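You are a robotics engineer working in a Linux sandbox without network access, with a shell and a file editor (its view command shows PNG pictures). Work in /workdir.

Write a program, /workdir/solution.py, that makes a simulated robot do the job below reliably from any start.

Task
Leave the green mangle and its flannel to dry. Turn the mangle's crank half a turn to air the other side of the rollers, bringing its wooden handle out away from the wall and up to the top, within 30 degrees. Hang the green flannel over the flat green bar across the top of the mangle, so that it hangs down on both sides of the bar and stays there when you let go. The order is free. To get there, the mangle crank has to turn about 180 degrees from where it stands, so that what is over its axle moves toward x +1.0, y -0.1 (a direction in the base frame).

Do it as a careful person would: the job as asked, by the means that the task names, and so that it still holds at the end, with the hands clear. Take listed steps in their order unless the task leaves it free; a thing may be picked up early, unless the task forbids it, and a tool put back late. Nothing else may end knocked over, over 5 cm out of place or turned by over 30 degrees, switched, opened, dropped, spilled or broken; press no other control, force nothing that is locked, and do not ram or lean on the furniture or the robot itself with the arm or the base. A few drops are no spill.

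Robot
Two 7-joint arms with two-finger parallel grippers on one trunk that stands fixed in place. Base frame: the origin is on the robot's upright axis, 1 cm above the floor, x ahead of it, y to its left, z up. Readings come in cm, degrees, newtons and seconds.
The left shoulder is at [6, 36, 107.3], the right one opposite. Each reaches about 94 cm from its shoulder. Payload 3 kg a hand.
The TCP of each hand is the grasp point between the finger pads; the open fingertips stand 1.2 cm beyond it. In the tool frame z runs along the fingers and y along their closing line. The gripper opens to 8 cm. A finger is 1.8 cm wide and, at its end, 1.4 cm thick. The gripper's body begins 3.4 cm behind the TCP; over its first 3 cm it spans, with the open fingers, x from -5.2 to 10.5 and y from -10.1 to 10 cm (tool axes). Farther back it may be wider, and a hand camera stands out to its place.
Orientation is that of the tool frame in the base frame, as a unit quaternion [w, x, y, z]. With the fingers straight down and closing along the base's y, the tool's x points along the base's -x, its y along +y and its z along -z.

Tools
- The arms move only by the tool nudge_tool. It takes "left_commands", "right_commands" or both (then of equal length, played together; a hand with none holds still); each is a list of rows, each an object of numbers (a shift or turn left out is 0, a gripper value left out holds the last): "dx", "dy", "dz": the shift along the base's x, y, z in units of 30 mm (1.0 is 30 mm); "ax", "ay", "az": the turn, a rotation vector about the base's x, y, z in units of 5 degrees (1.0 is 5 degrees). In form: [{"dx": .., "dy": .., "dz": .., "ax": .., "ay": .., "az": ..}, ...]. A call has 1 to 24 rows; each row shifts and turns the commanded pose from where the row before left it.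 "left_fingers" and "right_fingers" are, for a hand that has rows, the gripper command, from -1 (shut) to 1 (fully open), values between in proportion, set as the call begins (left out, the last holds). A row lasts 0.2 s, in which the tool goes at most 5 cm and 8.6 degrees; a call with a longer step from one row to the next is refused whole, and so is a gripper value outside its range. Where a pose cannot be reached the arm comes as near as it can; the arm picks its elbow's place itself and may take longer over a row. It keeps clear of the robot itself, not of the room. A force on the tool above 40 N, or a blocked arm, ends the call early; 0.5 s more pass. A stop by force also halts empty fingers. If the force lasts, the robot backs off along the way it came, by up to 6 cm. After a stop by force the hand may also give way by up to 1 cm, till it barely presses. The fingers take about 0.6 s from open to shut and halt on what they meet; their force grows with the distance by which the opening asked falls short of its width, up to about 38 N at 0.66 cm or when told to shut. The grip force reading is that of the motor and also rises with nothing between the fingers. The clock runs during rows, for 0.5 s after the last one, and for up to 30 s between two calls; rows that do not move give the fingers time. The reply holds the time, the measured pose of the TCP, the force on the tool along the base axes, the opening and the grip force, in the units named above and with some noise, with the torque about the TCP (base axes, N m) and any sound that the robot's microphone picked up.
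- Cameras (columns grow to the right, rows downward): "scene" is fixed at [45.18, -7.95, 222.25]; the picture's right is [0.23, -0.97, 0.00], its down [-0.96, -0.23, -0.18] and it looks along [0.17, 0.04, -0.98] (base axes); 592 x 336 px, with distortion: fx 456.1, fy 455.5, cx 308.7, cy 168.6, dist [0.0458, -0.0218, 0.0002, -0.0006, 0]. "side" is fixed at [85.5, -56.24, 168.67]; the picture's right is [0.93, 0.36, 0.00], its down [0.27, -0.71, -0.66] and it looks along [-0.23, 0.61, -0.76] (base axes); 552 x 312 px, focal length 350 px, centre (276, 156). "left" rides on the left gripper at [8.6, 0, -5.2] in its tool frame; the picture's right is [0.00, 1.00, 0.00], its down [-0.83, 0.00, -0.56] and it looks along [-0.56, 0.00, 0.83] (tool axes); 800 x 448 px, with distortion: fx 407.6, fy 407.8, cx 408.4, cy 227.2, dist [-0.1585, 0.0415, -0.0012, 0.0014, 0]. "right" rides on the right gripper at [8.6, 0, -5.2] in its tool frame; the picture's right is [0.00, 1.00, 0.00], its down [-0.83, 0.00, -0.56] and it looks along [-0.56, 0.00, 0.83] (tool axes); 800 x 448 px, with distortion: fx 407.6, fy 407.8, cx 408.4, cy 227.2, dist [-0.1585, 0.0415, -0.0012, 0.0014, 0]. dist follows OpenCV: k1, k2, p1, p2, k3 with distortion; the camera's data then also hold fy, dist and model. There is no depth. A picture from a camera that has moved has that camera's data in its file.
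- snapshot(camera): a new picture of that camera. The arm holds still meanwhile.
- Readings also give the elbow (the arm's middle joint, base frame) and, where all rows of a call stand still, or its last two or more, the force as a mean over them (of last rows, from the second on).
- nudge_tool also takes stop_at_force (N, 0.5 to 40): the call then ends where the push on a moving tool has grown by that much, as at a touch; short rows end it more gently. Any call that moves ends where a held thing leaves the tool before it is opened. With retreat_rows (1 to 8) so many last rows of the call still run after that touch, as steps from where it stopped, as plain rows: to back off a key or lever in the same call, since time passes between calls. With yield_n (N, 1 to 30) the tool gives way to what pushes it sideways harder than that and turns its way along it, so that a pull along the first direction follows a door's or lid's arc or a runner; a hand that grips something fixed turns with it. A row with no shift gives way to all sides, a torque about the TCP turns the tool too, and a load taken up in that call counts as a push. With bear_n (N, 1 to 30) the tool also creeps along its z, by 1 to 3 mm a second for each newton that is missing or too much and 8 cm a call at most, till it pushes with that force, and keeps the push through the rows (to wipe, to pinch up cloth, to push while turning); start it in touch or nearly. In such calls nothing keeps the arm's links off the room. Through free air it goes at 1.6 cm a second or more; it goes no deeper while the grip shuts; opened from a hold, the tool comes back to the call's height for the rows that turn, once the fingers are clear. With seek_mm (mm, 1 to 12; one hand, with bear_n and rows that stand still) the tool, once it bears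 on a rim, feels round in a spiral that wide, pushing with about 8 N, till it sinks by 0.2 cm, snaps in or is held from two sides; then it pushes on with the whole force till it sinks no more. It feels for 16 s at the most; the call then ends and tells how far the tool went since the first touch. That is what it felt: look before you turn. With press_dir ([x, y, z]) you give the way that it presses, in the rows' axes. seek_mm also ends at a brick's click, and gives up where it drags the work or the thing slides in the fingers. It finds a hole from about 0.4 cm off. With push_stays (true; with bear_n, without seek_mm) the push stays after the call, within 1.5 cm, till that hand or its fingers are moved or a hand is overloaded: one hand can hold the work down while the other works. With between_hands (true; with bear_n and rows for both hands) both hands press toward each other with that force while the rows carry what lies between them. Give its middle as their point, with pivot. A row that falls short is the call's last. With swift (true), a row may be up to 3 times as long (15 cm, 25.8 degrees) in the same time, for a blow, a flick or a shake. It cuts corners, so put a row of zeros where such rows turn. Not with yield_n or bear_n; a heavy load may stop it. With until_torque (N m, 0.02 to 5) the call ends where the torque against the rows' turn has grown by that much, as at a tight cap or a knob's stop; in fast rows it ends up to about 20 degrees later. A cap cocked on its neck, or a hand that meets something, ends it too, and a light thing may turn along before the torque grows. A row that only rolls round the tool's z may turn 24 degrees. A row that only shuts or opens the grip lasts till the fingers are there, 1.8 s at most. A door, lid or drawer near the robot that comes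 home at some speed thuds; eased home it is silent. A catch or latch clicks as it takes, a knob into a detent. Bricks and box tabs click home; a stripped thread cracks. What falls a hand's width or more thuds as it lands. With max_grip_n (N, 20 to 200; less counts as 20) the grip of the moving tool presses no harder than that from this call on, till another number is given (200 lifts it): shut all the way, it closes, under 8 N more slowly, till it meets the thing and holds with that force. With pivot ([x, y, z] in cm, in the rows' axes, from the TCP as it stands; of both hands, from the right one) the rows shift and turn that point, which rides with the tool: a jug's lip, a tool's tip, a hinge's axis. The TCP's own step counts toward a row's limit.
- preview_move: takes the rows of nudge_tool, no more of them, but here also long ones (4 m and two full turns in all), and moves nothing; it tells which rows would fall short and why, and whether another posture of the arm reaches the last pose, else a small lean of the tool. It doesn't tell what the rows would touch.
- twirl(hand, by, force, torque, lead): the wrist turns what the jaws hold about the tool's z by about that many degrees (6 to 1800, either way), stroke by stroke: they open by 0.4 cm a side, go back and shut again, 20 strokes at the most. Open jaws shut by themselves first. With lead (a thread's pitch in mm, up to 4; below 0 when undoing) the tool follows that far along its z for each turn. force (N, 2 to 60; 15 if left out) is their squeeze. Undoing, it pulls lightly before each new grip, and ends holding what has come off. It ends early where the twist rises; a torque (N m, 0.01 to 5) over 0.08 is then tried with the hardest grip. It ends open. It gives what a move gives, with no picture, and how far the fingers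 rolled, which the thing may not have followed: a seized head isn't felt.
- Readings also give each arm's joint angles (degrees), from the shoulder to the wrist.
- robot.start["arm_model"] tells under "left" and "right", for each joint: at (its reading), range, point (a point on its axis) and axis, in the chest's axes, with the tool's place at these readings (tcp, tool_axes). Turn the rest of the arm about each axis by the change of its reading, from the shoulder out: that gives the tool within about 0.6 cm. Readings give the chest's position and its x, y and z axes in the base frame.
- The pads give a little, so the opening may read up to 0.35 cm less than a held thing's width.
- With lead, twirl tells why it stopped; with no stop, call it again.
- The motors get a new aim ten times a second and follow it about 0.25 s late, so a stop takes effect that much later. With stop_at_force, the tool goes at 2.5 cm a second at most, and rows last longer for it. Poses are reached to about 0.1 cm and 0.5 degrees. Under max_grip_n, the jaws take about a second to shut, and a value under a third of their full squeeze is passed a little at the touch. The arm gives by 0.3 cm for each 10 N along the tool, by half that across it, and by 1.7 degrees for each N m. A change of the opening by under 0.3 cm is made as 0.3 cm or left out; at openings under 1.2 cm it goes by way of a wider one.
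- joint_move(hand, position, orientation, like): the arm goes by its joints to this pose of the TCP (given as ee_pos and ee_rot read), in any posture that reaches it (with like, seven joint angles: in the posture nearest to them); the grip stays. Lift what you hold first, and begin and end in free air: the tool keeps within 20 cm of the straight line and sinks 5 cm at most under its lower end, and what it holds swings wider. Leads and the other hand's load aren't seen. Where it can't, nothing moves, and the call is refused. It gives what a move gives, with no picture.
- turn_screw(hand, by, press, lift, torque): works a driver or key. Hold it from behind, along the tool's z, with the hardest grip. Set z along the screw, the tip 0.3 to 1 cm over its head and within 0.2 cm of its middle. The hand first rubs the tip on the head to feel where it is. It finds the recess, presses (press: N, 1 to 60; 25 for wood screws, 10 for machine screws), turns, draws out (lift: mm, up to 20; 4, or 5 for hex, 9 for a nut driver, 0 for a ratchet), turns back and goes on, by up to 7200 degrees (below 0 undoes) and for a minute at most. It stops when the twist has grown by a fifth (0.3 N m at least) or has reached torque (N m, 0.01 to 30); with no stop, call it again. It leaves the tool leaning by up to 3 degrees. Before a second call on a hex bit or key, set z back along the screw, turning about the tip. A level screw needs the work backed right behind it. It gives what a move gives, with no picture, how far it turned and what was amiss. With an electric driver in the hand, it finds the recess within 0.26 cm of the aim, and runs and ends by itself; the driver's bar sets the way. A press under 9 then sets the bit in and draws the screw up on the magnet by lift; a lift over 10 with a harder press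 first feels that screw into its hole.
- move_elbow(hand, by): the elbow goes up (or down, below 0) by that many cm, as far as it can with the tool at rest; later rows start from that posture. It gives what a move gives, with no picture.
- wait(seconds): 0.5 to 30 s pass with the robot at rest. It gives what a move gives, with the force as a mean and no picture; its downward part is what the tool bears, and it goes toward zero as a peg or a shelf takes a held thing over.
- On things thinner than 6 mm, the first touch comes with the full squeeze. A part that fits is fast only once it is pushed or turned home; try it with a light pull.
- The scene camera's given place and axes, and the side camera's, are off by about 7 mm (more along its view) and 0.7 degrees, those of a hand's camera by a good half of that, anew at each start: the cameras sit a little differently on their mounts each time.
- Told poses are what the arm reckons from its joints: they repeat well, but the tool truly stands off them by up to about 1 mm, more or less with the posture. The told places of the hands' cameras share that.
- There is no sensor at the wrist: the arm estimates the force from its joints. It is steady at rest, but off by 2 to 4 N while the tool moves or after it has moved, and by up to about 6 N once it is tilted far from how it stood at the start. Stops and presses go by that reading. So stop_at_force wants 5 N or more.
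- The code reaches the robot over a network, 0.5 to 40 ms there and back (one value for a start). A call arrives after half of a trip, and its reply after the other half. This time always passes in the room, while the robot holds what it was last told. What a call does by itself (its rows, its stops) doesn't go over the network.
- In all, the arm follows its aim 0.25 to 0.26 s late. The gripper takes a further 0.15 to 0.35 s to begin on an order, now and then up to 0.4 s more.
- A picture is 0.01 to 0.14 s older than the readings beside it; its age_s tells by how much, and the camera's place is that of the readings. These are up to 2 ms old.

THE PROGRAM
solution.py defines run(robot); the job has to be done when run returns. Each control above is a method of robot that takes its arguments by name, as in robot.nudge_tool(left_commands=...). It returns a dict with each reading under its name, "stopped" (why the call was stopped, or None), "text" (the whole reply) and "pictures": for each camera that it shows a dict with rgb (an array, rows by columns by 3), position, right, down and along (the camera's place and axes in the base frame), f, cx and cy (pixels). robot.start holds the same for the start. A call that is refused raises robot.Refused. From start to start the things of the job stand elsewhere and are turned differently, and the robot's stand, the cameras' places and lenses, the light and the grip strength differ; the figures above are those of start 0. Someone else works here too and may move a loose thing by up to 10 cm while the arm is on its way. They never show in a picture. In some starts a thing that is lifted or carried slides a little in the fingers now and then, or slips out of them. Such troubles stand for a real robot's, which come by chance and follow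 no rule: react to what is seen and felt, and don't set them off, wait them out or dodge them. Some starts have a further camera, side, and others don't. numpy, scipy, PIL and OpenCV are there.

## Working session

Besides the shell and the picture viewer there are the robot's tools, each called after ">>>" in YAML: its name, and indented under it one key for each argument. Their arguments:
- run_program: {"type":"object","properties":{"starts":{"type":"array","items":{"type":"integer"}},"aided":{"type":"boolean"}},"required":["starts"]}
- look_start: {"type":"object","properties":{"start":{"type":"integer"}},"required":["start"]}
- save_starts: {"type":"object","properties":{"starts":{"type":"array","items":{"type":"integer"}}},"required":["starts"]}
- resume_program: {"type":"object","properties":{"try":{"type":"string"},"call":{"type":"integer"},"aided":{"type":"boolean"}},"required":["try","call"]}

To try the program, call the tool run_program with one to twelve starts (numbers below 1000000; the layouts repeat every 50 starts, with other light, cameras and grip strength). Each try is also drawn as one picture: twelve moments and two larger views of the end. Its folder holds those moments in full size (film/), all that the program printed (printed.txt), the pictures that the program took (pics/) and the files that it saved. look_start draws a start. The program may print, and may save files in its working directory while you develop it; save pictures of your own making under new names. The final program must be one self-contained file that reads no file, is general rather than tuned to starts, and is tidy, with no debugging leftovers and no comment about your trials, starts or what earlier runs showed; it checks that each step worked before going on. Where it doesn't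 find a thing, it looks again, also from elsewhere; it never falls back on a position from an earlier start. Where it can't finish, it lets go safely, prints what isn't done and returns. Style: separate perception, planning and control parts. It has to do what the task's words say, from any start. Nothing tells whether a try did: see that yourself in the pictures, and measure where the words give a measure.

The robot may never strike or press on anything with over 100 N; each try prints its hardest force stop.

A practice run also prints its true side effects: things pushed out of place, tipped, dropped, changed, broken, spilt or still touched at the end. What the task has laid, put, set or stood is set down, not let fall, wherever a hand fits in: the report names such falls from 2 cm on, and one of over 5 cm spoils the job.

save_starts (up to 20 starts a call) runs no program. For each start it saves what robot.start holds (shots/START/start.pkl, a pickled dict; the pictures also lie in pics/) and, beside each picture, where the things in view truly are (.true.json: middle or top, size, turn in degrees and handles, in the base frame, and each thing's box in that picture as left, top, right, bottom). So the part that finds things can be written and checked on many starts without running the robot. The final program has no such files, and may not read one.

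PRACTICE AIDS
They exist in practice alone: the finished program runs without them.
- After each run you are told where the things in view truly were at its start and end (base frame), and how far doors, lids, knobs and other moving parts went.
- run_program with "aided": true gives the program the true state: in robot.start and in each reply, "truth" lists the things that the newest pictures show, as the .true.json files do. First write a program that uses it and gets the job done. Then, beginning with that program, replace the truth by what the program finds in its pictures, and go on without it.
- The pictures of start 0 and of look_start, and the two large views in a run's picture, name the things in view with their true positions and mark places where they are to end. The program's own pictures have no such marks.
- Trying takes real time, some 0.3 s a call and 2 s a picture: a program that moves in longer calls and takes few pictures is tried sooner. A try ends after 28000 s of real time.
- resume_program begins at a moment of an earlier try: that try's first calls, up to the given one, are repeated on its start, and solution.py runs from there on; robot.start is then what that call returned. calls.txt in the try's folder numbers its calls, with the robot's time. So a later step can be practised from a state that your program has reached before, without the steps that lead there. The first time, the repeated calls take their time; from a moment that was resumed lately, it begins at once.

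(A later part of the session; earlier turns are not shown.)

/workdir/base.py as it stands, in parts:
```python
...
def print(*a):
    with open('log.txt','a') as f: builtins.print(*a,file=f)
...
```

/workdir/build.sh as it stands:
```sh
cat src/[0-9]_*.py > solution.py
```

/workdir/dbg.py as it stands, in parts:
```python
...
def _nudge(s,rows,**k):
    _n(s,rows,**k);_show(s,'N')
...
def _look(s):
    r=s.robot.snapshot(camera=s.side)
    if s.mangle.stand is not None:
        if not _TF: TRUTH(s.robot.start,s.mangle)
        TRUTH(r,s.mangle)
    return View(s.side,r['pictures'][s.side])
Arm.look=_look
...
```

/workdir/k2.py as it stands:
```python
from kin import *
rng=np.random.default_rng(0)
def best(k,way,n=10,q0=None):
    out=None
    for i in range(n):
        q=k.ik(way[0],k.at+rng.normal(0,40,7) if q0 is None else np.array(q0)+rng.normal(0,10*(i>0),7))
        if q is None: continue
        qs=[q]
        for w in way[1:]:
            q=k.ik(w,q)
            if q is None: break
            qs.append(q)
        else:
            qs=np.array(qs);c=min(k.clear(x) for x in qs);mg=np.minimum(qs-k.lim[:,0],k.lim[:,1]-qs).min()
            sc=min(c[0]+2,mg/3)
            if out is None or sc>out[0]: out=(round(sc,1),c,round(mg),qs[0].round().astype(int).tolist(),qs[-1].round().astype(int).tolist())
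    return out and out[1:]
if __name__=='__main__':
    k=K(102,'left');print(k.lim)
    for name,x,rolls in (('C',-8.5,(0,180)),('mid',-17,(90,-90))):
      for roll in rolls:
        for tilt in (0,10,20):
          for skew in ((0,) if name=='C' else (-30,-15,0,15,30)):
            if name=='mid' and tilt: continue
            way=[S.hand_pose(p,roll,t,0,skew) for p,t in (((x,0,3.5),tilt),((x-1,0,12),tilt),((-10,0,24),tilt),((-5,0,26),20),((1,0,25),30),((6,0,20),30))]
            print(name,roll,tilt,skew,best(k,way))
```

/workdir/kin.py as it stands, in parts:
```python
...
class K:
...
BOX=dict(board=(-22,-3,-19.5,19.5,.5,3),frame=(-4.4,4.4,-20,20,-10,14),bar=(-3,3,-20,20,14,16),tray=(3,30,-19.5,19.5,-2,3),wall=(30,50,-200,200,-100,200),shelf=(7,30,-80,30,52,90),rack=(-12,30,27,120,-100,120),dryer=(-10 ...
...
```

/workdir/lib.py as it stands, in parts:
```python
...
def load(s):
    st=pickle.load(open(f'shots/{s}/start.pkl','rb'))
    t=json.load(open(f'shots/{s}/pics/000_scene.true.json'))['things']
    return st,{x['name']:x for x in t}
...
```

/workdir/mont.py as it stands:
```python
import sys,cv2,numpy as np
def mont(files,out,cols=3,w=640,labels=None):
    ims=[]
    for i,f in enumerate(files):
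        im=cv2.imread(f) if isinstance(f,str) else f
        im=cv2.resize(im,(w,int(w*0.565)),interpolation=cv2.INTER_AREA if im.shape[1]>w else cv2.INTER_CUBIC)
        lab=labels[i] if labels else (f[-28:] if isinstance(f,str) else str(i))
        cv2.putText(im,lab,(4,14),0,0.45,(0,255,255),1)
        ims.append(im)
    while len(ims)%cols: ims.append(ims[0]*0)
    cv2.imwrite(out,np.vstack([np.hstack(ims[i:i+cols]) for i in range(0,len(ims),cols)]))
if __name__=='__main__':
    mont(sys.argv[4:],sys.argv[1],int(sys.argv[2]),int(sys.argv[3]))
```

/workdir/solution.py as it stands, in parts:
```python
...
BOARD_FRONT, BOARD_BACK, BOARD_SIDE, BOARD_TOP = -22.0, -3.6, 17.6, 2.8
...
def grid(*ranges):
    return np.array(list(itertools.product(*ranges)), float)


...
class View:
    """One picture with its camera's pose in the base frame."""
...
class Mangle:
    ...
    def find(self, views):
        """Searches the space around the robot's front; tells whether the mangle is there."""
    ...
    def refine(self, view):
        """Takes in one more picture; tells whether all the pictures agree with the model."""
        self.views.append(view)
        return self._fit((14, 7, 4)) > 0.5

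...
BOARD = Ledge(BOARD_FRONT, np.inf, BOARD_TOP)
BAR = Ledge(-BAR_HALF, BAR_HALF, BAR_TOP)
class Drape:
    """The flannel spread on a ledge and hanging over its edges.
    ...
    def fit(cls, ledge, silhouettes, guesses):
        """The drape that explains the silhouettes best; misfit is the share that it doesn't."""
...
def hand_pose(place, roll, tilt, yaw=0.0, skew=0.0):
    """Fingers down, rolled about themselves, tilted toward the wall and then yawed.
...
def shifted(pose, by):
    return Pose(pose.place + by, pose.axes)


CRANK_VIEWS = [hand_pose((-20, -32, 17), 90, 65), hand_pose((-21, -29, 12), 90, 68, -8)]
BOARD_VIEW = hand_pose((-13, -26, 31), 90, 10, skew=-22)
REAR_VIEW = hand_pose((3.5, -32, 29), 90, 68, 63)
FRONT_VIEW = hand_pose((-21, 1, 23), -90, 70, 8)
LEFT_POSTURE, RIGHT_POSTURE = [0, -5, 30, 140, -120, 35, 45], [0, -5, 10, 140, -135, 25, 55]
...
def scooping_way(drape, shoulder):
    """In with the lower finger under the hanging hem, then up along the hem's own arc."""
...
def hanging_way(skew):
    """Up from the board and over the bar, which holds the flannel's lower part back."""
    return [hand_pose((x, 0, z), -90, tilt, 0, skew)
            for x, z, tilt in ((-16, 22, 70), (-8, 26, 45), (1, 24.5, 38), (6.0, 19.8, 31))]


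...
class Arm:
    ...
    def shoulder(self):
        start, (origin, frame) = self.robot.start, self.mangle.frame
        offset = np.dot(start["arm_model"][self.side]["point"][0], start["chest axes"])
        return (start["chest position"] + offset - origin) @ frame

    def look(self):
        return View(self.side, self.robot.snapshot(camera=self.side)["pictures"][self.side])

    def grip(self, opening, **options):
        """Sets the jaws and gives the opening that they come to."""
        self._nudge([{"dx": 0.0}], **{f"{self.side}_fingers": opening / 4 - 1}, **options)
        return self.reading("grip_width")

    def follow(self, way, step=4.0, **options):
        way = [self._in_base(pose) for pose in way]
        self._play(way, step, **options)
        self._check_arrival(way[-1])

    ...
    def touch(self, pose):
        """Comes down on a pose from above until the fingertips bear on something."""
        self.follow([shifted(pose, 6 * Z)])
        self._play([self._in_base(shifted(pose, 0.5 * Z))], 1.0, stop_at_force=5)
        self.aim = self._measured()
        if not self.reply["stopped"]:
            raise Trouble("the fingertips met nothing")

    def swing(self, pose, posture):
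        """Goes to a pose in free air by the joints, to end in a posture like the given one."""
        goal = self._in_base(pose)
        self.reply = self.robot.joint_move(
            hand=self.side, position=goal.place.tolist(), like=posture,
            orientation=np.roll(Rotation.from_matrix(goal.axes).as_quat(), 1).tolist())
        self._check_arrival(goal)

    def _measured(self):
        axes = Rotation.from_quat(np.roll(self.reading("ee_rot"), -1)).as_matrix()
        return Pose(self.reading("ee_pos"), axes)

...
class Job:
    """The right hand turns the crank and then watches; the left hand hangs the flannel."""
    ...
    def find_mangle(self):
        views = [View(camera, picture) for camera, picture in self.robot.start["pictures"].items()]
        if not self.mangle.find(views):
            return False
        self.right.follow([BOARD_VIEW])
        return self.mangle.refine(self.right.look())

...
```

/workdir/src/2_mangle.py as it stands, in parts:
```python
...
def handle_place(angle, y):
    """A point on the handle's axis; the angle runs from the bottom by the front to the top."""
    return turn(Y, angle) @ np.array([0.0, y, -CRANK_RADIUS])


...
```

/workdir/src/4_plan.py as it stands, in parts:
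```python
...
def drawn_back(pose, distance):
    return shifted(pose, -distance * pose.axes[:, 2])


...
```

```bash
cd /workdir && cat > exp.py <<'E'
def run(robot):
    j = Job(robot)
    L, R, m, sil = j.left, j.right, j.mangle, j.silhouette
    views = [View(camera, picture) for camera, picture in robot.start["pictures"].items()]
    assert m.find(views)
    WATCH = hand_pose((-18,-28,29),90,38,38)
    try:
        R.follow([WATCH]); m.refine(R.look())
        D=Drape.fit(BOARD,[sil(R)],grid([-18,-13],[-8,0,8],[-30,0,30],[70],[70]))
        near = L.shoulder[0] > -50
        tilt = 0 if near else 15
        p = hand_pose((-9.3, D.y, BOARD_TOP), 0, tilt)
        L.grip(6)
        L.follow([shifted(p, 24*Z)])
        L.touch(p)
        L._nudge([{"dx":0.0}]*6, left_fingers=-1, bear_n=5, press_dir=[0,0,-1]); L.aim=L._measured()
        R.look()
        L.follow([shifted(p,(-1,0,9))],1.5); R.look()
        L.follow([hand_pose((-9,0,23),0,15)],2); R.look()
        L.follow([hand_pose((-3,0,24),0,25)],2); R.look()
        L.follow([hand_pose((2,0,22.5),0,25)],2); R.look()
        L.follow([hand_pose((5,0,19.5),0,25)],2); R.look()
        L.grip(5); R.look()
        L.follow([hand_pose((3,0,26),0,30),hand_pose((-10,0,30),0,20)],2); 
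        D=Drape.fit(BAR,[sil(R),sil(L)],grid([-4,0,4],[-6,0,6],[0],[70],[70]))
    except Trouble as e: print(e)
E
sh build.sh; cat dbg.py exp.py >> solution.py
```

```text
(no output)
```

>>> run_program:
  starts: [0,102]
  aided: true

```text
start 0: the program ran to its end; ended at 29 s after 24 calls; force stops 0; side effects: none; picture: runs/018_start0/film.png
truly, at the start (base frame, cm): mangle crank middle [80.2, 5.1, 87.1], turned to 0.0 degrees (shut 0.0, open 360.0); green flannel middle [64.7, 8.7, 90.7], its own corners [[55.0, 2.1, 86.9], [74.1, -0.2, 91.1], [76.1, 14.7, 91.1], [55.7, 16.9, 88.4]], 100% lying open; mangle top roller middle [80.4, 7.3, 94.4], turned to 0.0 degrees (shut 0.0, open 360.0); cotton pads pack middle [76.5, 53.2, 122.7], turned -93.0 degrees; cotton pads pack middle [76.6, 53.2, 120.5], turned -93.0 degrees; blue duster middle [94.1, -51.2, 144.3], its own corners [[102.2, -43.6, 144.3], [87.5, -42.9, 144.7], [86.3, -58.5, 144.3], [101.1, -59.3, 144.3]], 100% lying open; cotton pads pack middle [82.1, 52.9, 120.5], turned -94.0 degrees; cotton pads pack middle [82.2, 52.9, 122.7], turned -95.0 degrees
truly, at the end (base frame, cm): mangle crank middle [80.2, 5.1, 87.1], turned to 0.0 degrees (shut 0.0, open 360.0); green flannel middle [80.0, 8.5, 102.3], its own corners [[75.1, 7.4, 95.4], [85.8, 9.8, 99.7], [87.7, 10.2, 98.6], [74.6, 14.3, 97.7]], 48% lying open; mangle top roller middle [80.4, 7.3, 94.4], turned to 0.0 degrees (shut 0.0, open 360.0)
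truly, parts that move: mangle crank turns from 0 (shut) to 360 (open) degrees: 0 at the start, 0 to 0 on the way, 0 at the end; mangle top roller turns from 0 (shut) to 360 (open) degrees: 0 at the start, 0 to 0 on the way, 0 at the end; mini lotion bottle flip top turns from 0 (shut) to 150 (open) degrees: -0 at the start, -0 to -0 on the way, -0 at the end; mini lotion bottle flip top turns from 0 (shut) to 150 (open) degrees: -0 at the start, -0 to -0 on the way, -0 at the end; mini lotion bottle flip top turns from 0 (shut) to 150 (open) degrees: -0 at the start, -0 to -0 on the way, -0 at the end

start 102: the program ran to its end; ended at 30 s after 24 calls; force stops 0; side effects: none; picture: runs/018_start102/film.png
truly, at the start (base frame, cm): mangle crank middle [35.5, 63.7, 87.5], turned to 0.0 degrees (shut 0.0, open 360.0); green flannel middle [23.9, 53.0, 91.0], its own corners [[23.9, 41.1, 87.3], [36.5, 55.8, 91.4], [25.2, 65.7, 91.4], [12.0, 50.1, 88.7]], 100% lying open; toilet roll middle [61.0, 69.9, 149.2], turned -33.0 degrees; kitchen roll middle [49.3, 80.9, 155.8], turned -42.0 degrees; mangle top roller middle [33.7, 65.1, 94.7], turned to 0.0 degrees (shut 0.0, open 360.0); washing-up liquid middle [75.8, 63.2, 155.6], turned -32.0 degrees
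truly, at the end (base frame, cm): mangle crank middle [35.5, 63.7, 87.5], turned to 0.0 degrees (shut 0.0, open 360.0); green flannel middle [33.3, 64.8, 102.7], its own corners [[31.4, 58.4, 96.5], [41.6, 66.3, 99.8], [33.2, 71.7, 99.3], [30.8, 62.6, 96.8]], 45% lying open; mangle top roller middle [33.7, 65.1, 94.7], turned to 0.0 degrees (shut 0.0, open 360.0)
truly, parts that move: mangle crank turns from 0 (shut) to 360 (open) degrees: 0 at the start, 0 to 0 on the way, 0 at the end; mangle top roller turns from 0 (shut) to 360 (open) degrees: 0 at the start, 0 to 0 on the way, 0 at the end; mini lotion bottle flip top turns from 0 (shut) to 150 (open) degrees: -0 at the start, -0 to -0 on the way, -0 at the end; mini lotion bottle flip top turns from 0 (shut) to 150 (open) degrees: -0 at the start, -0 to -0 on the way, -0 at the end
```

```bash
cd /workdir && cut -c1-220 runs/018_start102/log.txt | grep -v "T crank"; python mont.py v/m.png 4 500 $(ls runs/018_start0/pics/*right.png | tail -8) $(ls runs/018_start102/pics/*right.png | tail -8)
```

```text
N right t 7.5 p [-18.   -28.02  29.  ] F [-0.6  0.7 -0.8] w 8.0 q [33, 31, 34, 79, 3, 41, -123] 
  T flannel [-15.6   0.2   2.7] [[-24.9, -7.2, -1.0], [-5.6, -8.0, 3.1], [-4.8, 7.0, 3.1], [-25.2, 7.8, 0.4]] top 3.7
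  T flannel [-15.6   0.2   2.7] [[-24.9, -7.2, -1.0], [-5.6, -8.0, 3.1], [-4.8, 7.0, 3.1], [-25.2, 7.8, 0.4]] top 3.7
  T flannel [-15.6   0.2   2.7] [[-24.9, -7.2, -1.0], [-5.6, -8.0, 3.1], [-4.8, 7.0, 3.1], [-25.2, 7.8, 0.4]] top 3.7
  D board [-16.4   0.   -3.1  73.6  70. ] 0.0 [[-25.1, -6.9, -1.5], [-5.8, -8.1, 3.5], [-5.0, 6.9, 3.5], [-24.9, 8.1, -0.7]] 0.2
N left t 9.2 p [ -4.64 -10.63  44.59] F [-0.4  0.5  0.4] w 6.0 q [-20, -28, -6, 108, -3, 100, -26] 
N left t 11.1 p [-9.29  0.02 26.77] F [-0.9 -0.6  0.7] w 6.0 q [-37, -47, -6, 148, -5, 79, 11] 
N left t 12.6 p [-9.27  0.02  8.87] F [-0.7 -1.8  0.8] w 6.0 q [-37, -36, -9, 168, -7, 47, 12] 
N left t 15.2 p [-9.2  -0.    4.58] F [-0.9 -0.7  2.2] w 6.0 q [-37, -28, -10, 171, -8, 37, 12] ["stopped in row 6 (left hand): the force on the tool changed by as much as was asked; the commanded pose now lies on the ro
N left t 18.8 p [-9.22 -0.03  4.54] F [-1.4 -0.5  5.5] w 0.44 q [-37, -28, -10, 171, -8, 37, 12] 
  T flannel [-15.4   0.3   2.9] [[-25.2, -6.9, 0.1], [-5.9, -5.9, 3.1], [-5.1, 5.0, 3.1], [-24.6, 8.0, 1.2]] top 4.8
N left t 20.4 p [-10.3    0.09  11.67] F [-0.  -0.6 -0.5] w 0.44 q [-37, -42, -8, 167, -7, 54, 12] 
  T flannel [-15.1   0.7   6.1] [[-23.7, -6.3, 0.9], [-6.2, -1.3, 4.7], [-6.2, 0.1, 5.1], [-23.1, 8.4, 2.9]] top 12.0
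N left t 22.1 p [-9.03  0.04 22.93] F [-0.   0.4 -2.2] w 0.44 q [-38, -56, -6, 162, -8, 60, 13] 
  T flannel [-10.9   0.9  15.6] [[-17.1, -1.2, 6.1], [-3.3, -1.7, 17.3], [-3.5, -0.4, 17.6], [-10.9, 3.8, 6.5]] top 24.1
N left t 23.5 p [-3.01 -0.05 23.91] F [-1.9 -0.1  0.8] w 0.44 q [-39, -48, -6, 161, -11, 43, 14] 
  T flannel [-4.6  0.5 16.3] [[-9.6, 0.4, 6.1], [3.1, -2.4, 18.9], [3.3, -0.2, 19.3], [-5.1, -0.3, 7.5]] top 25.5
N left t 24.7 p [ 1.99  0.02 22.42] F [-2.   0.8 -0.3] w 0.44 q [-39, -36, -7, 156, -11, 36, 13] 
  T flannel [-1.2  0.4 15.7] [[-5.2, -1.2, 6.2], [7.2, -3.8, 17.7], [7.9, 2.3, 18.5], [-3.0, 1.3, 7.5]] top 24.1
N left t 25.9 p [ 5.01  0.   19.41] F [-1.2  0.1 -0.7] w 0.44 q [-39, -27, -8, 154, -11, 29, 13] 
  T flannel [ 0.   0.  15.7] [[-7.2, -2.6, 8.9], [9.3, -5.2, 15.6], [9.6, 4.0, 17.2], [-4.7, 0.8, 8.8]] top 21.1
N left t 27.3 p [ 5.    0.03 19.39] F [-1.1  0.3 -0.9] w 5.04 q [-39, -27, -8, 154, -11, 29, 13] 
  T flannel [-0.5  0.1 14.4] [[-6.8, -2.4, 8.2], [5.7, -5.4, 11.4], [4.9, 4.5, 11.0], [-3.8, 0.7, 8.5]] top 18.7
N left t 30.1 p [-10.04  -0.04  29.89] F [ 0.4 -0.2 -0.5] w 5.04 q [-38, -62, -4, 156, -8, 66, 13] 
  T flannel [-0.5  0.1 14.4] [[-6.7, -2.3, 8.2], [5.8, -5.5, 11.5], [4.9, 4.5, 11.0], [-3.8, 0.7, 8.5]] top 18.7
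  T flannel [-0.5  0.1 14.4] [[-6.7, -2.3, 8.2], [5.8, -5.5, 11.5], [4.9, 4.5, 11.0], [-3.8, 0.7, 8.5]] top 18.7
  D bar [-0.  -0.1  0.1 61.7 36.8] 0.33 [[-7.9, -7.6, 10.2], [9.8, -7.6, 12.3], [9.7, 7.4, 12.3], [-7.9, 7.4, 10.2]] 0.2
```

View /workdir/v/m.png

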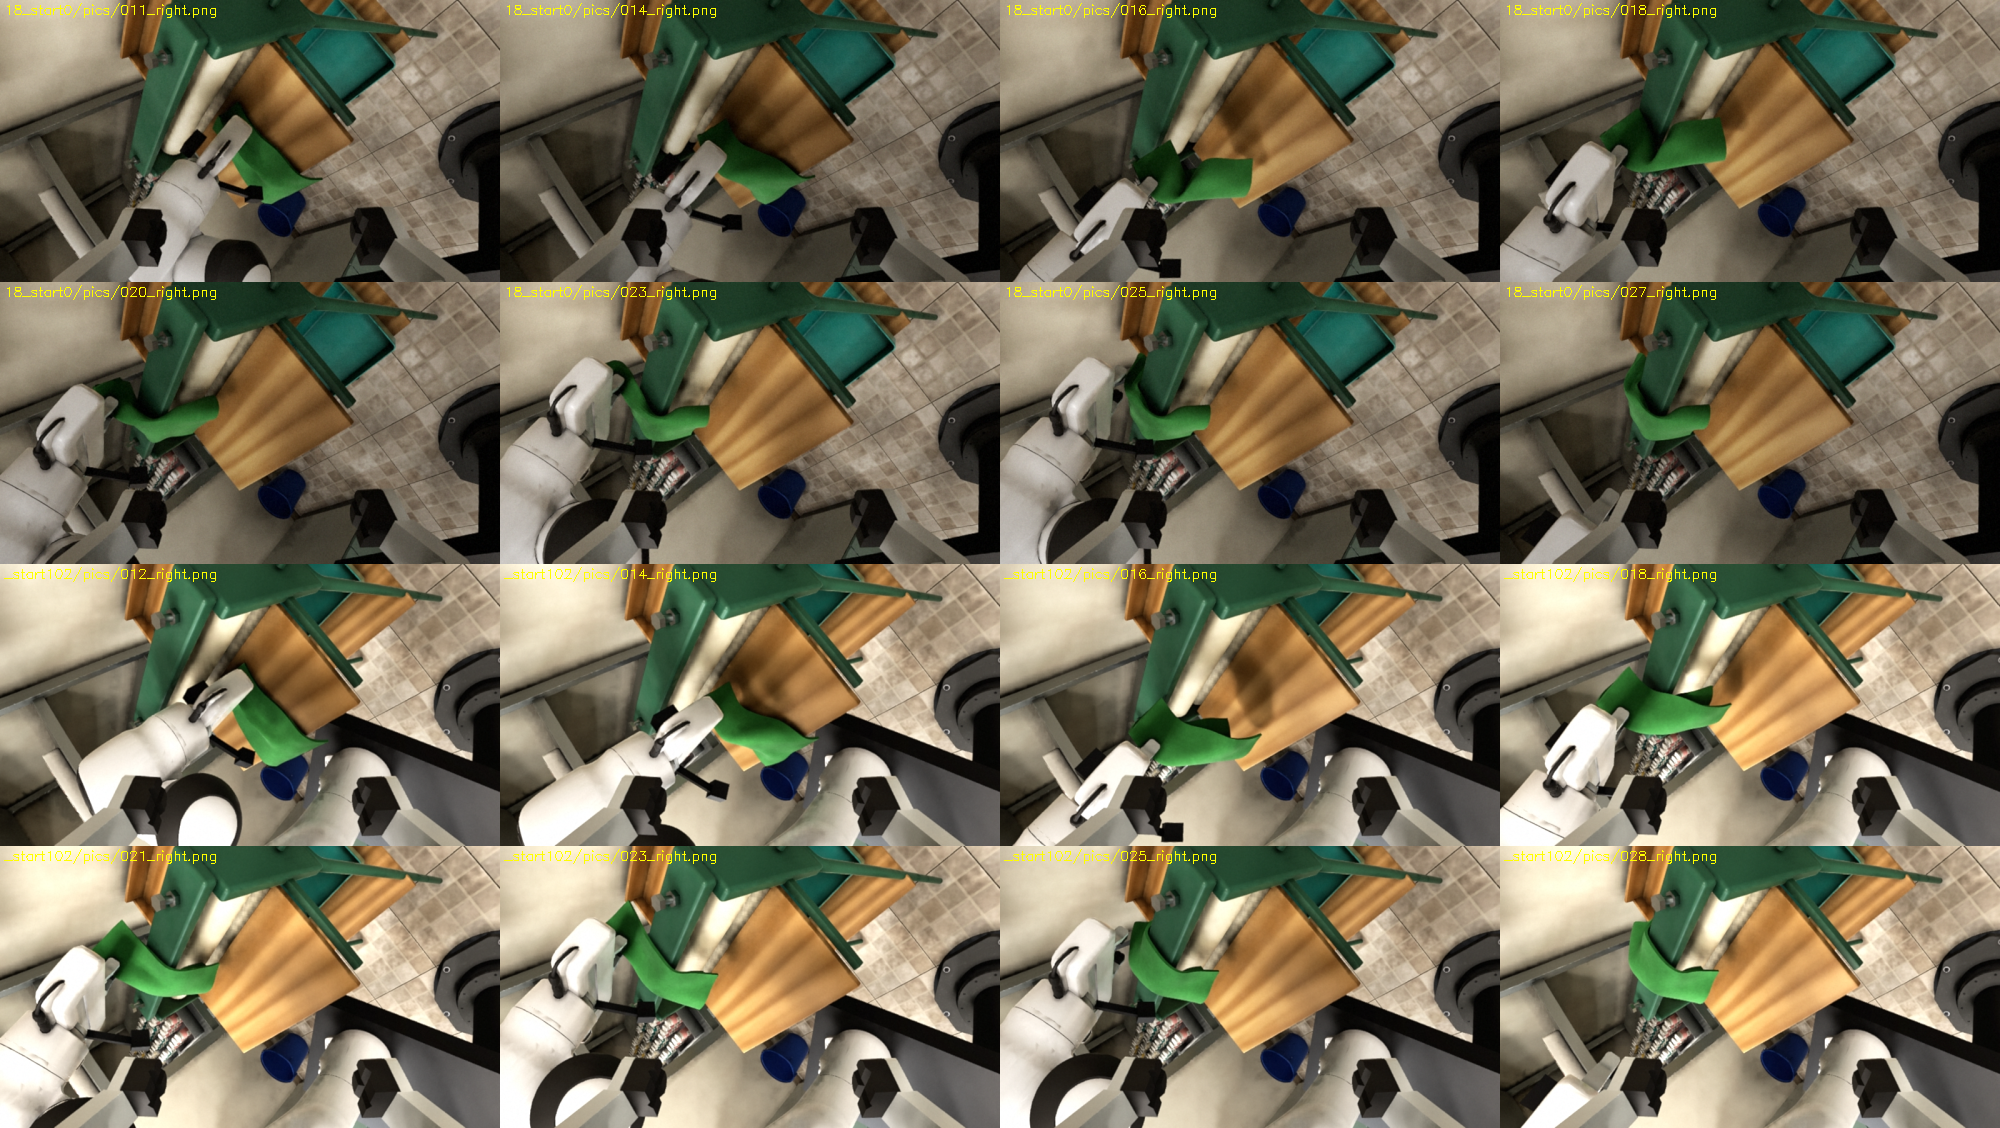

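```bash
cd /workdir && cat > k3.py <<'E'
from k2 import *
import kin
kin.BOX['frame']=(-3.2,3.2,-20,20,-10,14)
k=K(102,'left')
for roll,skews in ((90,(0,-10,-20,-30)),(-90,(0,10,20,30,40))):
  for skew in skews:
    x=-14.5
    way=[S.hand_pose(p,roll,t,0,skew) for p,t in (((x,0,4),0),((x-1,0,12),0),((-12,0,28),10),((-5,0,28),25),((3,0,26),25),((1,0,20),10))]
    print(roll,skew,best(k,way,6,[-37,-28,-10,171,-8,37,12-roll]),best(k,way,1,[-37,-28,-10,171,-8,37,12-roll]))
E
python k3.py; cat > exp.py <<'E'
def run(robot):
    j = Job(robot)
    L, R, m, sil = j.left, j.right, j.mangle, j.silhouette
    views = [View(camera, picture) for camera, picture in robot.start["pictures"].items()]
    assert m.find(views)
    WATCH = hand_pose((-18,-32,27),90,50,38)
    try:
        R.follow([WATCH]); m.refine(R.look())
        D=Drape.fit(BOARD,[sil(R)],grid([-18,-13],[-8,0,8],[-30,0,30],[70],[70]))
        near = L.shoulder[0] > -50
        sk = 20 if near else 0
        H = lambda x,z,t: hand_pose((x,0,z),-90,t,0,sk)
        p = H(-14.5, BOARD_TOP, 0)
        L.grip(6)
        L.follow([shifted(p, 26*Z)]); L.look()
        L.touch(p)
        L._nudge([{"dx":0.0}]*6, left_fingers=-1, bear_n=5, press_dir=[0,0,-1]); L.aim=L._measured()
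        R.look()
        L.follow([shifted(p,(0,0,11))],1.5); R.look()
        L.follow([H(-14,28,0)],2); R.look()
        L.follow([H(-9,27,30)],2); R.look()
        L.follow([H(1.5,26,30)],2); R.look()
        L.follow([H(1.5,20,10)],2); R.look()
        L.grip(5); R.look()
        L.follow([H(0,26,15),H(-10,30,15)],2); 
        D=Drape.fit(BAR,[sil(R),sil(L)],grid([-4,0,4],[-6,0,6],[0],[70],[70]))
    except Trouble as e: print(e)
E
sh build.sh; cat dbg.py exp.py >> solution.py
```

```text
90 0 None None
90 -10 None None
90 -20 None None
90 -30 ((-1.1, 'board19'), 3, [-83, -69, 79, 171, 45, 63, 80], [-109, -62, 65, 145, 28, 61, 76]) None
-90 0 None None
-90 10 None None
-90 20 ((0.8, 'frame18'), 0, [-10, -38, -28, 174, -44, 57, -41], [-5, -31, -30, 145, -41, 67, -50]) ((0.8, 'frame18'), 0, [-10, -38, -28, 174, -44, 57, -41], [-5, -31, -30, 145, -41, 67, -50])
-90 30 ((0.8, 'frame18'), 3, [-8, -32, -22, 171, -44, 62, -35], [-7, -26, -25, 143, -45, 72, -46]) ((0.8, 'frame18'), 3, [-9, -32, -21, 171, -44, 62, -35], [-8, -26, -24, 143, -44, 72, -46])
-90 40 ((0.8, 'frame18'), 6, [-6, -25, -18, 168, -45, 68, -29], [-6, -22, -22, 141, -49, 78, -41]) ((0.8, 'frame18'), 6, [-8, -25, -16, 168, -44, 67, -30], [-9, -22, -19, 141, -48, 78, -42])
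```

>>> run_program:
  starts: [0,102]
  aided: true

```text
start 0: the program ran to its end; ended at 32 s after 25 calls; force stops 0; side effects: none; picture: runs/019_start0/film.png
truly, at the start (base frame, cm): mangle crank middle [80.2, 5.1, 87.1], turned to 0.0 degrees (shut 0.0, open 360.0); green flannel middle [64.7, 8.7, 90.7], its own corners [[55.0, 2.1, 86.9], [74.1, -0.2, 91.1], [76.1, 14.7, 91.1], [55.7, 16.9, 88.4]], 100% lying open; mangle top roller middle [80.4, 7.3, 94.4], turned to 0.0 degrees (shut 0.0, open 360.0); cotton pads pack middle [76.5, 53.2, 122.7], turned -93.0 degrees; cotton pads pack middle [76.6, 53.2, 120.5], turned -93.0 degrees; blue duster middle [94.1, -51.2, 144.3], its own corners [[102.2, -43.6, 144.3], [87.5, -42.9, 144.7], [86.3, -58.5, 144.3], [101.1, -59.3, 144.3]], 100% lying open; cotton pads pack middle [82.1, 52.9, 120.5], turned -94.0 degrees; cotton pads pack middle [82.2, 52.9, 122.7], turned -95.0 degrees
truly, at the end (base frame, cm): mangle crank middle [80.2, 5.1, 87.1], turned to 0.0 degrees (shut 0.0, open 360.0); green flannel middle [91.5, 8.5, 88.8], its own corners [[94.3, 16.0, 87.5], [82.9, 7.4, 90.4], [89.4, 12.4, 87.5], [100.5, 11.7, 87.5]], 45% lying open; mangle top roller middle [80.4, 7.3, 94.4], turned to 0.0 degrees (shut 0.0, open 360.0)
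truly, parts that move: mangle crank turns from 0 (shut) to 360 (open) degrees: 0 at the start, 0 to 0 on the way, 0 at the end; mangle top roller turns from 0 (shut) to 360 (open) degrees: 0 at the start, 0 to 0 on the way, 0 at the end; mini lotion bottle flip top turns from 0 (shut) to 150 (open) degrees: -0 at the start, -0 to -0 on the way, -0 at the end; mini lotion bottle flip top turns from 0 (shut) to 150 (open) degrees: -0 at the start, -0 to -0 on the way, -0 at the end; mini lotion bottle flip top turns from 0 (shut) to 150 (open) degrees: -0 at the start, -0 to -0 on the way, -0 at the end

start 102: the program ran to its end; ended at 35 s after 25 calls; force stops 0; side effects: none; picture: runs/019_start102/film.png
truly, at the start (base frame, cm): mangle crank middle [35.5, 63.7, 87.5], turned to 0.0 degrees (shut 0.0, open 360.0); green flannel middle [23.9, 53.0, 91.0], its own corners [[23.9, 41.1, 87.3], [36.5, 55.8, 91.4], [25.2, 65.7, 91.4], [12.0, 50.1, 88.7]], 100% lying open; toilet roll middle [61.0, 69.9, 149.2], turned -33.0 degrees; kitchen roll middle [49.3, 80.9, 155.8], turned -42.0 degrees; mangle top roller middle [33.7, 65.1, 94.7], turned to 0.0 degrees (shut 0.0, open 360.0); washing-up liquid middle [75.8, 63.2, 155.6], turned -32.0 degrees
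truly, at the end (base frame, cm): mangle crank middle [35.5, 63.7, 87.5], turned to 0.0 degrees (shut 0.0, open 360.0); green flannel middle [36.7, 65.1, 105.4], its own corners [[43.3, 58.1, 105.5], [39.8, 64.5, 100.8], [30.6, 65.5, 104.6], [30.6, 61.1, 103.8]], 41% lying open; mangle top roller middle [33.7, 65.1, 94.7], turned to 0.0 degrees (shut 0.0, open 360.0)
truly, parts that move: mangle crank turns from 0 (shut) to 360 (open) degrees: 0 at the start, 0 to 0 on the way, 0 at the end; mangle top roller turns from 0 (shut) to 360 (open) degrees: 0 at the start, 0 to 0 on the way, 0 at the end; mini lotion bottle flip top turns from 0 (shut) to 150 (open) degrees: -0 at the start, -0 to -0 on the way, -0 at the end; mini lotion bottle flip top turns from 0 (shut) to 150 (open) degrees: -0 at the start, -0 to -0 on the way, -0 at the end; mini lotion bottle flip top turns from 0 (shut) to 150 (open) degrees: -0 at the start, -0 to -0 on the way, -0 at the end
```

```bash
cd /workdir && cut -c1-150 runs/019_start0/log.txt | grep -v "T crank" | tail -18; python mont.py v/m.png 4 500 $(ls runs/019_start0/pics/*right.png | tail -8) $(ls runs/019_start102/pics/*right.png | tail -8)
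```

```text
N left t 19.6 p [-14.43  -0.06   4.87] F [-0.7 -1.   4.8] w 0.26 q [14, 29, 12, 101, -7, 50, -65] 
  T flannel [-15.4   0.2   3.3] [[-23.6, -8.7, 2.8], [-6.0, -6.0, 3.1], [-7.1, 6.9, 3.1], [-25.6, 6.0, 1.8]] top 5.5
N left t 21.3 p [-14.56   0.01  13.55] F [ 0.2 -0.8  0.2] w 0.26 q [13, 23, 13, 96, -6, 62, -66] 
  T flannel [-15.4   2.3   7.5] [[-16.5, -8.7, 3.1], [-14.8, 8.1, 3.2], [-16.1, 8.7, 7.9], [-20.0, 5.0, 3.1]] top 13.7
N left t 23.5 p [-14.07   0.06  27.69] F [-2.2 -1.7 -0.5] w 0.26 q [13, 20, 14, 80, -5, 81, -67] 
  T flannel [-14.    2.7  21.3] [[-13.6, -5.1, 13.2], [-13.4, 8.2, 17.4], [-14.9, 8.9, 22.0], [-14.1, 4.6, 14.2]] top 27.8
N left t 24.9 p [-9.06  0.02 26.72] F [-2.7 -2.1  1.7] w 0.26 q [15, 13, 11, 100, -19, 41, -58] 
  T flannel [-8.6  2.7 20.5] [[-7.3, -4.1, 12.0], [-8.8, 7.8, 16.7], [-12.7, 7.8, 21.1], [-7.3, 4.8, 13.7]] top 26.9
N left t 26.8 p [ 1.42  0.06 25.66] F [-2.2 -1.3 -0.4] w 0.26 q [15, 34, 10, 71, -19, 48, -63] 
  T flannel [ 0.2  2.8 20.1] [[-5.5, -2.3, 15.3], [0.1, 8.3, 16.3], [-2.1, 8.6, 20.8], [-3.8, 5.0, 16.2]] top 26.1
N left t 28.3 p [ 1.42  0.01 19.71] F [-0.1 -0.5 -0.4] w 0.26 q [17, 55, 12, 37, -13, 80, -70] 
  T flannel [ 0.9  2.2 17.2] [[-4.8, -3.8, 16.3], [2.0, 8.5, 17.0], [-3.8, 7.5, 15.9], [-3.7, 3.9, 16.3]] top 20.4
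N left t 29.5 p [ 1.43  0.02 19.71] F [-1.5 -0.6  0.1] w 5.04 q [17, 55, 12, 37, -13, 80, -70] 
  T flannel [11.1  2.1  0.8] [[13.2, 9.8, -0.5], [2.5, 0.3, 2.4], [8.6, 5.8, -0.5], [19.7, 6.0, -0.5]] top 4.7
N left t 32.1 p [-10.05   0.06  29.7 ] F [-0.4 -3.1 -0.7] w 5.04 q [12, 18, 14, 84, -11, 65, -66] 
  T flannel [11.   2.1  0.8] [[13.2, 9.8, -0.5], [2.5, 0.3, 2.4], [8.6, 5.8, -0.5], [19.7, 6.0, -0.5]] top 4.9
  T flannel [11.   2.1  0.8] [[13.2, 9.8, -0.5], [2.5, 0.3, 2.4], [8.6, 5.8, -0.5], [19.7, 6.0, -0.5]] top 4.9
  D bar [ 0.  10.5  1.3 84.5 45.9] 0.806 [[-5.6, 2.8, 9.3], [9.3, 3.3, 11.2], [9.0, 18.3, 11.5], [-5.6, 17.8, 8.9]] 0.1
```

View /workdir/v/m.png

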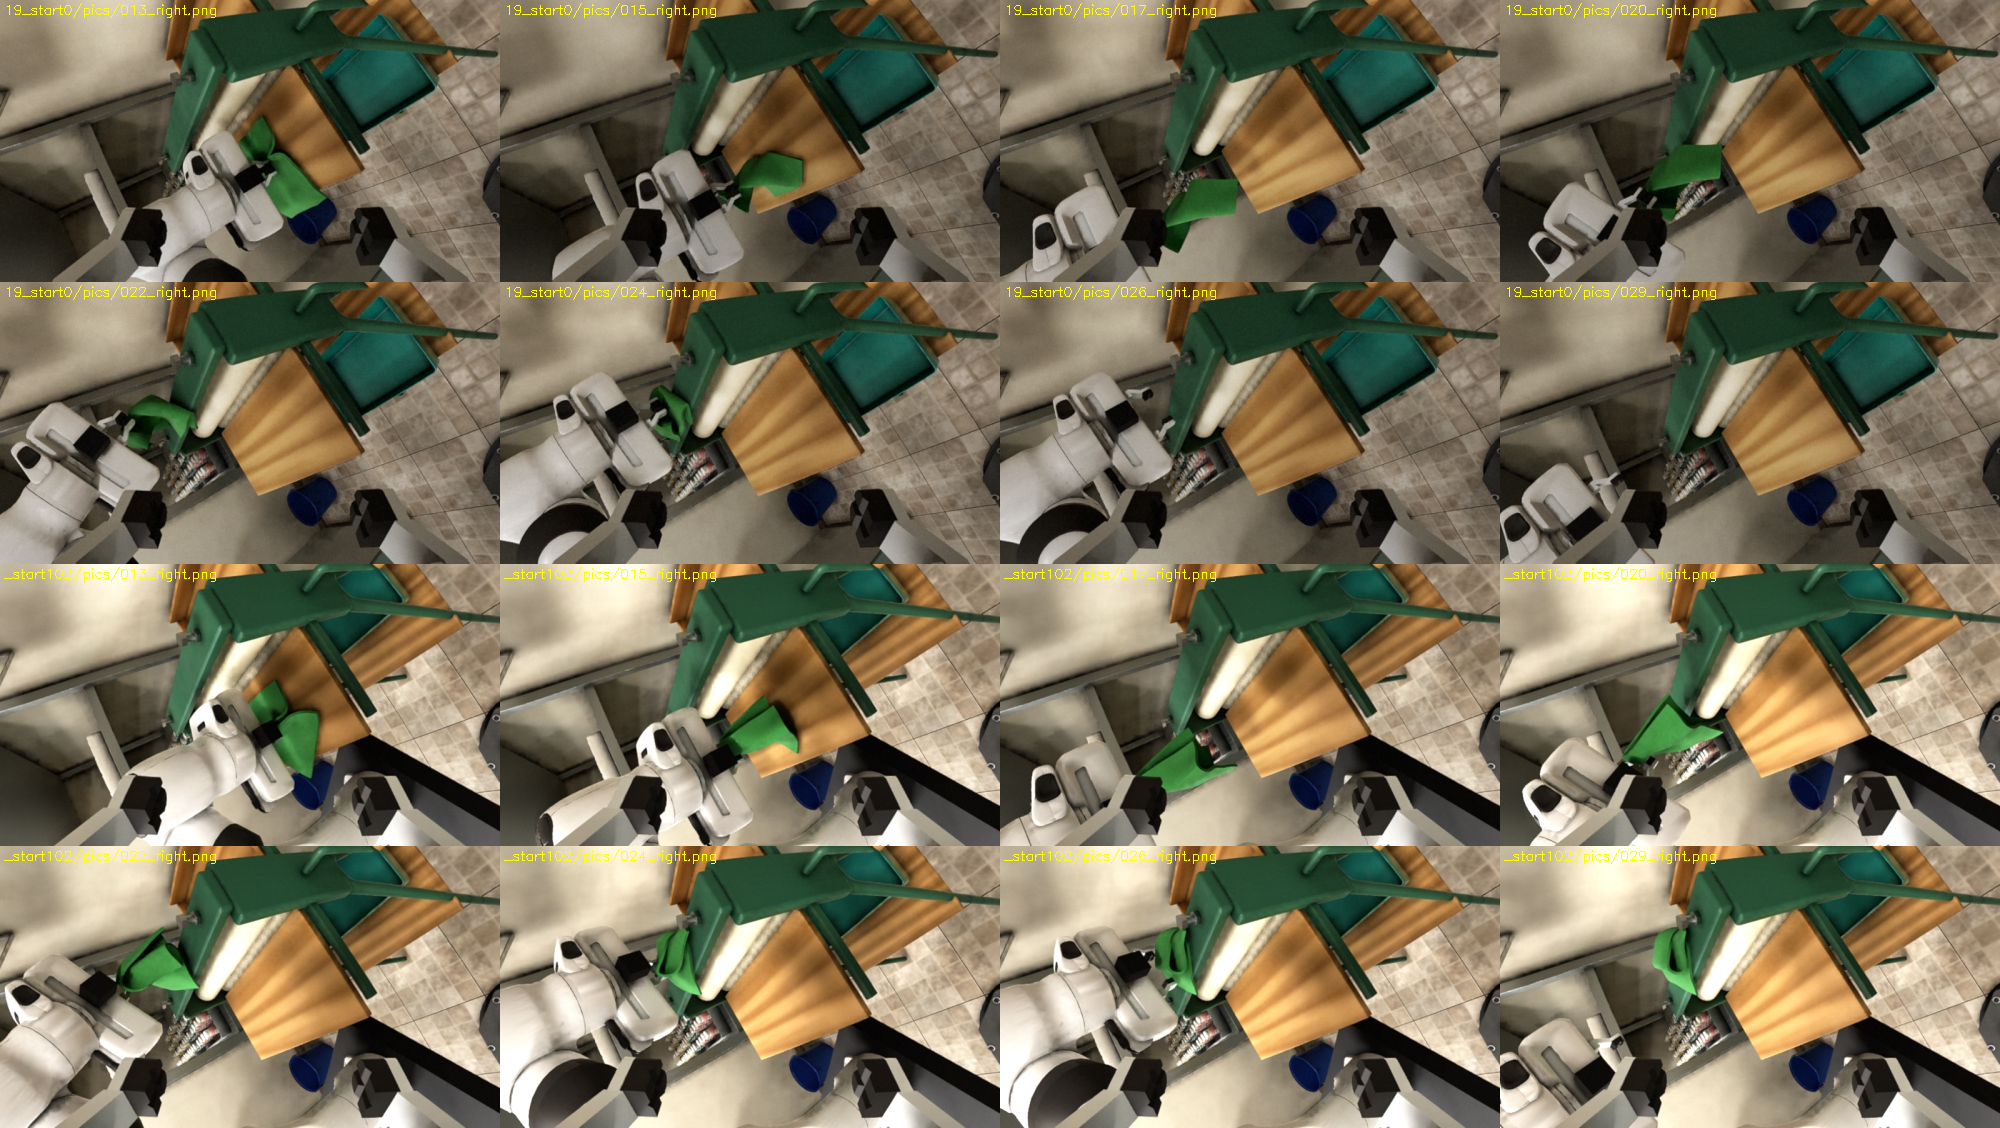

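```bash
cd /workdir && cat > k4.py <<'E'
from k2 import *
import kin
kin.BOX['plate']=(-60,-27,-30,20,-20,-14)
k=K(102,'left')
for roll,skew,t0,q0 in [(90,s,t,[-15,56,36,114,-95,105,-114]) for s in (-20,-30,-45,-60) for t in (45,60,73)]+[(-90,s,t,[10,45,2,104,-52,78,27]) for s in (55,65) for t in (45,60,73)]:
    way=[S.hand_pose(S.handle_place(a0+a,-31),roll,t0-a,0,skew) for a0 in range(0,180,45) for a in (0,15,30,45)]
    way=[S.drawn_back(way[0],9)]+way+[S.drawn_back(way[-1],7)]
    print(roll,skew,t0,best(k,way,4,q0))
E
python k4.py
```

```text
90 -20 45 ((1.6, 'bar7'), 0, [-38, 39, 48, 128, -91, 75, -137], [-69, 22, 74, 103, -31, 90, -206])
90 -20 60 ((2.7, 'board10'), 4, [-30, 46, 45, 128, -99, 89, -122], [-61, 2, 62, 116, -26, 73, -205])
90 -20 73 ((3.1, 'board10'), 22, [-18, 50, 37, 125, -101, 99, -112], [-102, 10, 109, 123, -46, 73, -187])
90 -30 45 ((3.3, 'bar7'), 11, [-32, 46, 46, 118, -83, 86, -140], [-58, 35, 74, 93, -44, 107, -198])
90 -30 60 ((5.2, 'frame8'), 19, [-24, 50, 42, 118, -90, 95, -126], [-62, 26, 76, 105, -48, 97, -190])
90 -30 73 ((5.3, 'plate18'), 27, [-16, 55, 37, 115, -94, 104, -115], [-64, 17, 76, 113, -51, 89, -182])
90 -45 45 ((3.6, 'bar8'), 9, [-24, 57, 44, 101, -77, 102, -144], [-37, 39, 57, 80, -47, 121, -200])
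90 -45 60 ((4.8, 'bar8'), 21, [-20, 62, 43, 100, -84, 110, -130], [-40, 35, 61, 91, -53, 115, -188])
90 -45 73 ((4.6, 'dryer18'), 30, [-11, 63, 36, 97, -84, 113, -120], [-38, 28, 57, 98, -55, 110, -179])
90 -60 45 ((4.6, 'bar9'), 6, [-13, 68, 38, 78, -71, 116, -150], [-24, 49, 50, 67, -57, 136, -203])
90 -60 60 ((3.3, 'dryer18'), 19, [-10, 70, 35, 78, -75, 119, -137], [-25, 45, 51, 76, -59, 132, -190])
90 -60 73 ((1.3, 'dryer18'), 26, [-5, 73, 31, 75, -76, 121, -126], [-24, 41, 48, 83, -60, 128, -179])
-90 55 45 ((7.2, 'dryer15'), 45, [12, 54, 1, 89, -46, 91, 23], [0, 35, 7, 74, -33, 119, -34])
-90 55 60 ((4.4, 'dryer15'), 42, [17, 57, -2, 88, -50, 94, 37], [3, 29, 6, 84, -37, 112, -21])
-90 55 73 ((2.2, 'dryer15'), 37, [21, 62, -4, 85, -52, 98, 48], [7, 26, 4, 90, -42, 108, -9])
-90 65 45 ((4.9, 'dryer15'), 34, [13, 65, -1, 72, -42, 104, 18], [3, 43, 6, 66, -38, 128, -36])
-90 65 60 ((2.4, 'dryer15'), 31, [17, 68, -3, 71, -44, 106, 32], [6, 38, 4, 74, -41, 123, -22])
-90 65 73 ((0.5, 'dryer15'), 27, [20, 72, -6, 68, -46, 108, 43], [9, 36, 3, 80, -44, 119, -10])
```

```bash
cd /workdir && python - <<'E'
from lib import *
import os
T={}
for s in sorted(map(int,os.listdir('shots'))):
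    st,d=load(s);T[tuple(np.round(st['left_ee_pos'],1).tolist())]=s
open('which.py','w').write("\n_T=%r\ndef WHICH(robot):\n    p=np.array(robot.start['left_ee_pos']);k=min(_T,key=lambda k:np.linalg.norm(p-k));return _T[k] if np.linalg.norm(p-k)<.3 else -1\n"%T)
E
cat > exp.py <<'E'
def run(robot):
    j = Job(robot)
    L, R, m, sil = j.left, j.right, j.mangle, j.silhouette
    n = WHICH(robot)
    TOP = hand_pose((-15,2,31),-90,20,skew=15)
    try:
        assert j.find_mangle()
        L.grip(7)
        L.swing(FRONT_VIEW,LEFT_POSTURE);m.refine(L.look())
        D=Drape.fit(BOARD,[sil(R),sil(L)],grid([-18,-13],[-8,0,8],[-30,0,30],[70],[70]))
        w,skew=scooping_way(D,L.shoulder)
        L.follow([shifted(w[0],12*Z),w[0]])
        L.follow(w,1.5);L.grip(0); R.look()
        way=[shifted(w[-1],(2.5,0,7)),hand_pose((-19.5,0,17),-90,80,0,skew)]+hanging_way(skew)[:2]+[hand_pose((-3,0,25),-90,42,0,skew)]+hanging_way(skew)[2:3]+[hand_pose((3.5,0,22),-90,35,0,skew)]
        k=n%7
        L.follow(way[:k+1],2); R.look()
        L.grip(1.5)
        L.follow([drawn_back(L.pose,3),shifted(drawn_back(L.pose,3),3*Z)]+([hand_pose((-10,0,28),-90,55,0,skew)] if k>2 else [])+[FRONT_VIEW],3)
        L.look();R.look()
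        L.swing(TOP,robot.start['left_joint angles']);L.look()
        R.swing(CRANK_VIEWS[0],RIGHT_POSTURE);R.follow([BOARD_VIEW,REAR_VIEW]);R.look()
    except Trouble as e: print(e)
E
sh build.sh; cat dbg.py which.py exp.py >> solution.py
```

```text
(no output)
```

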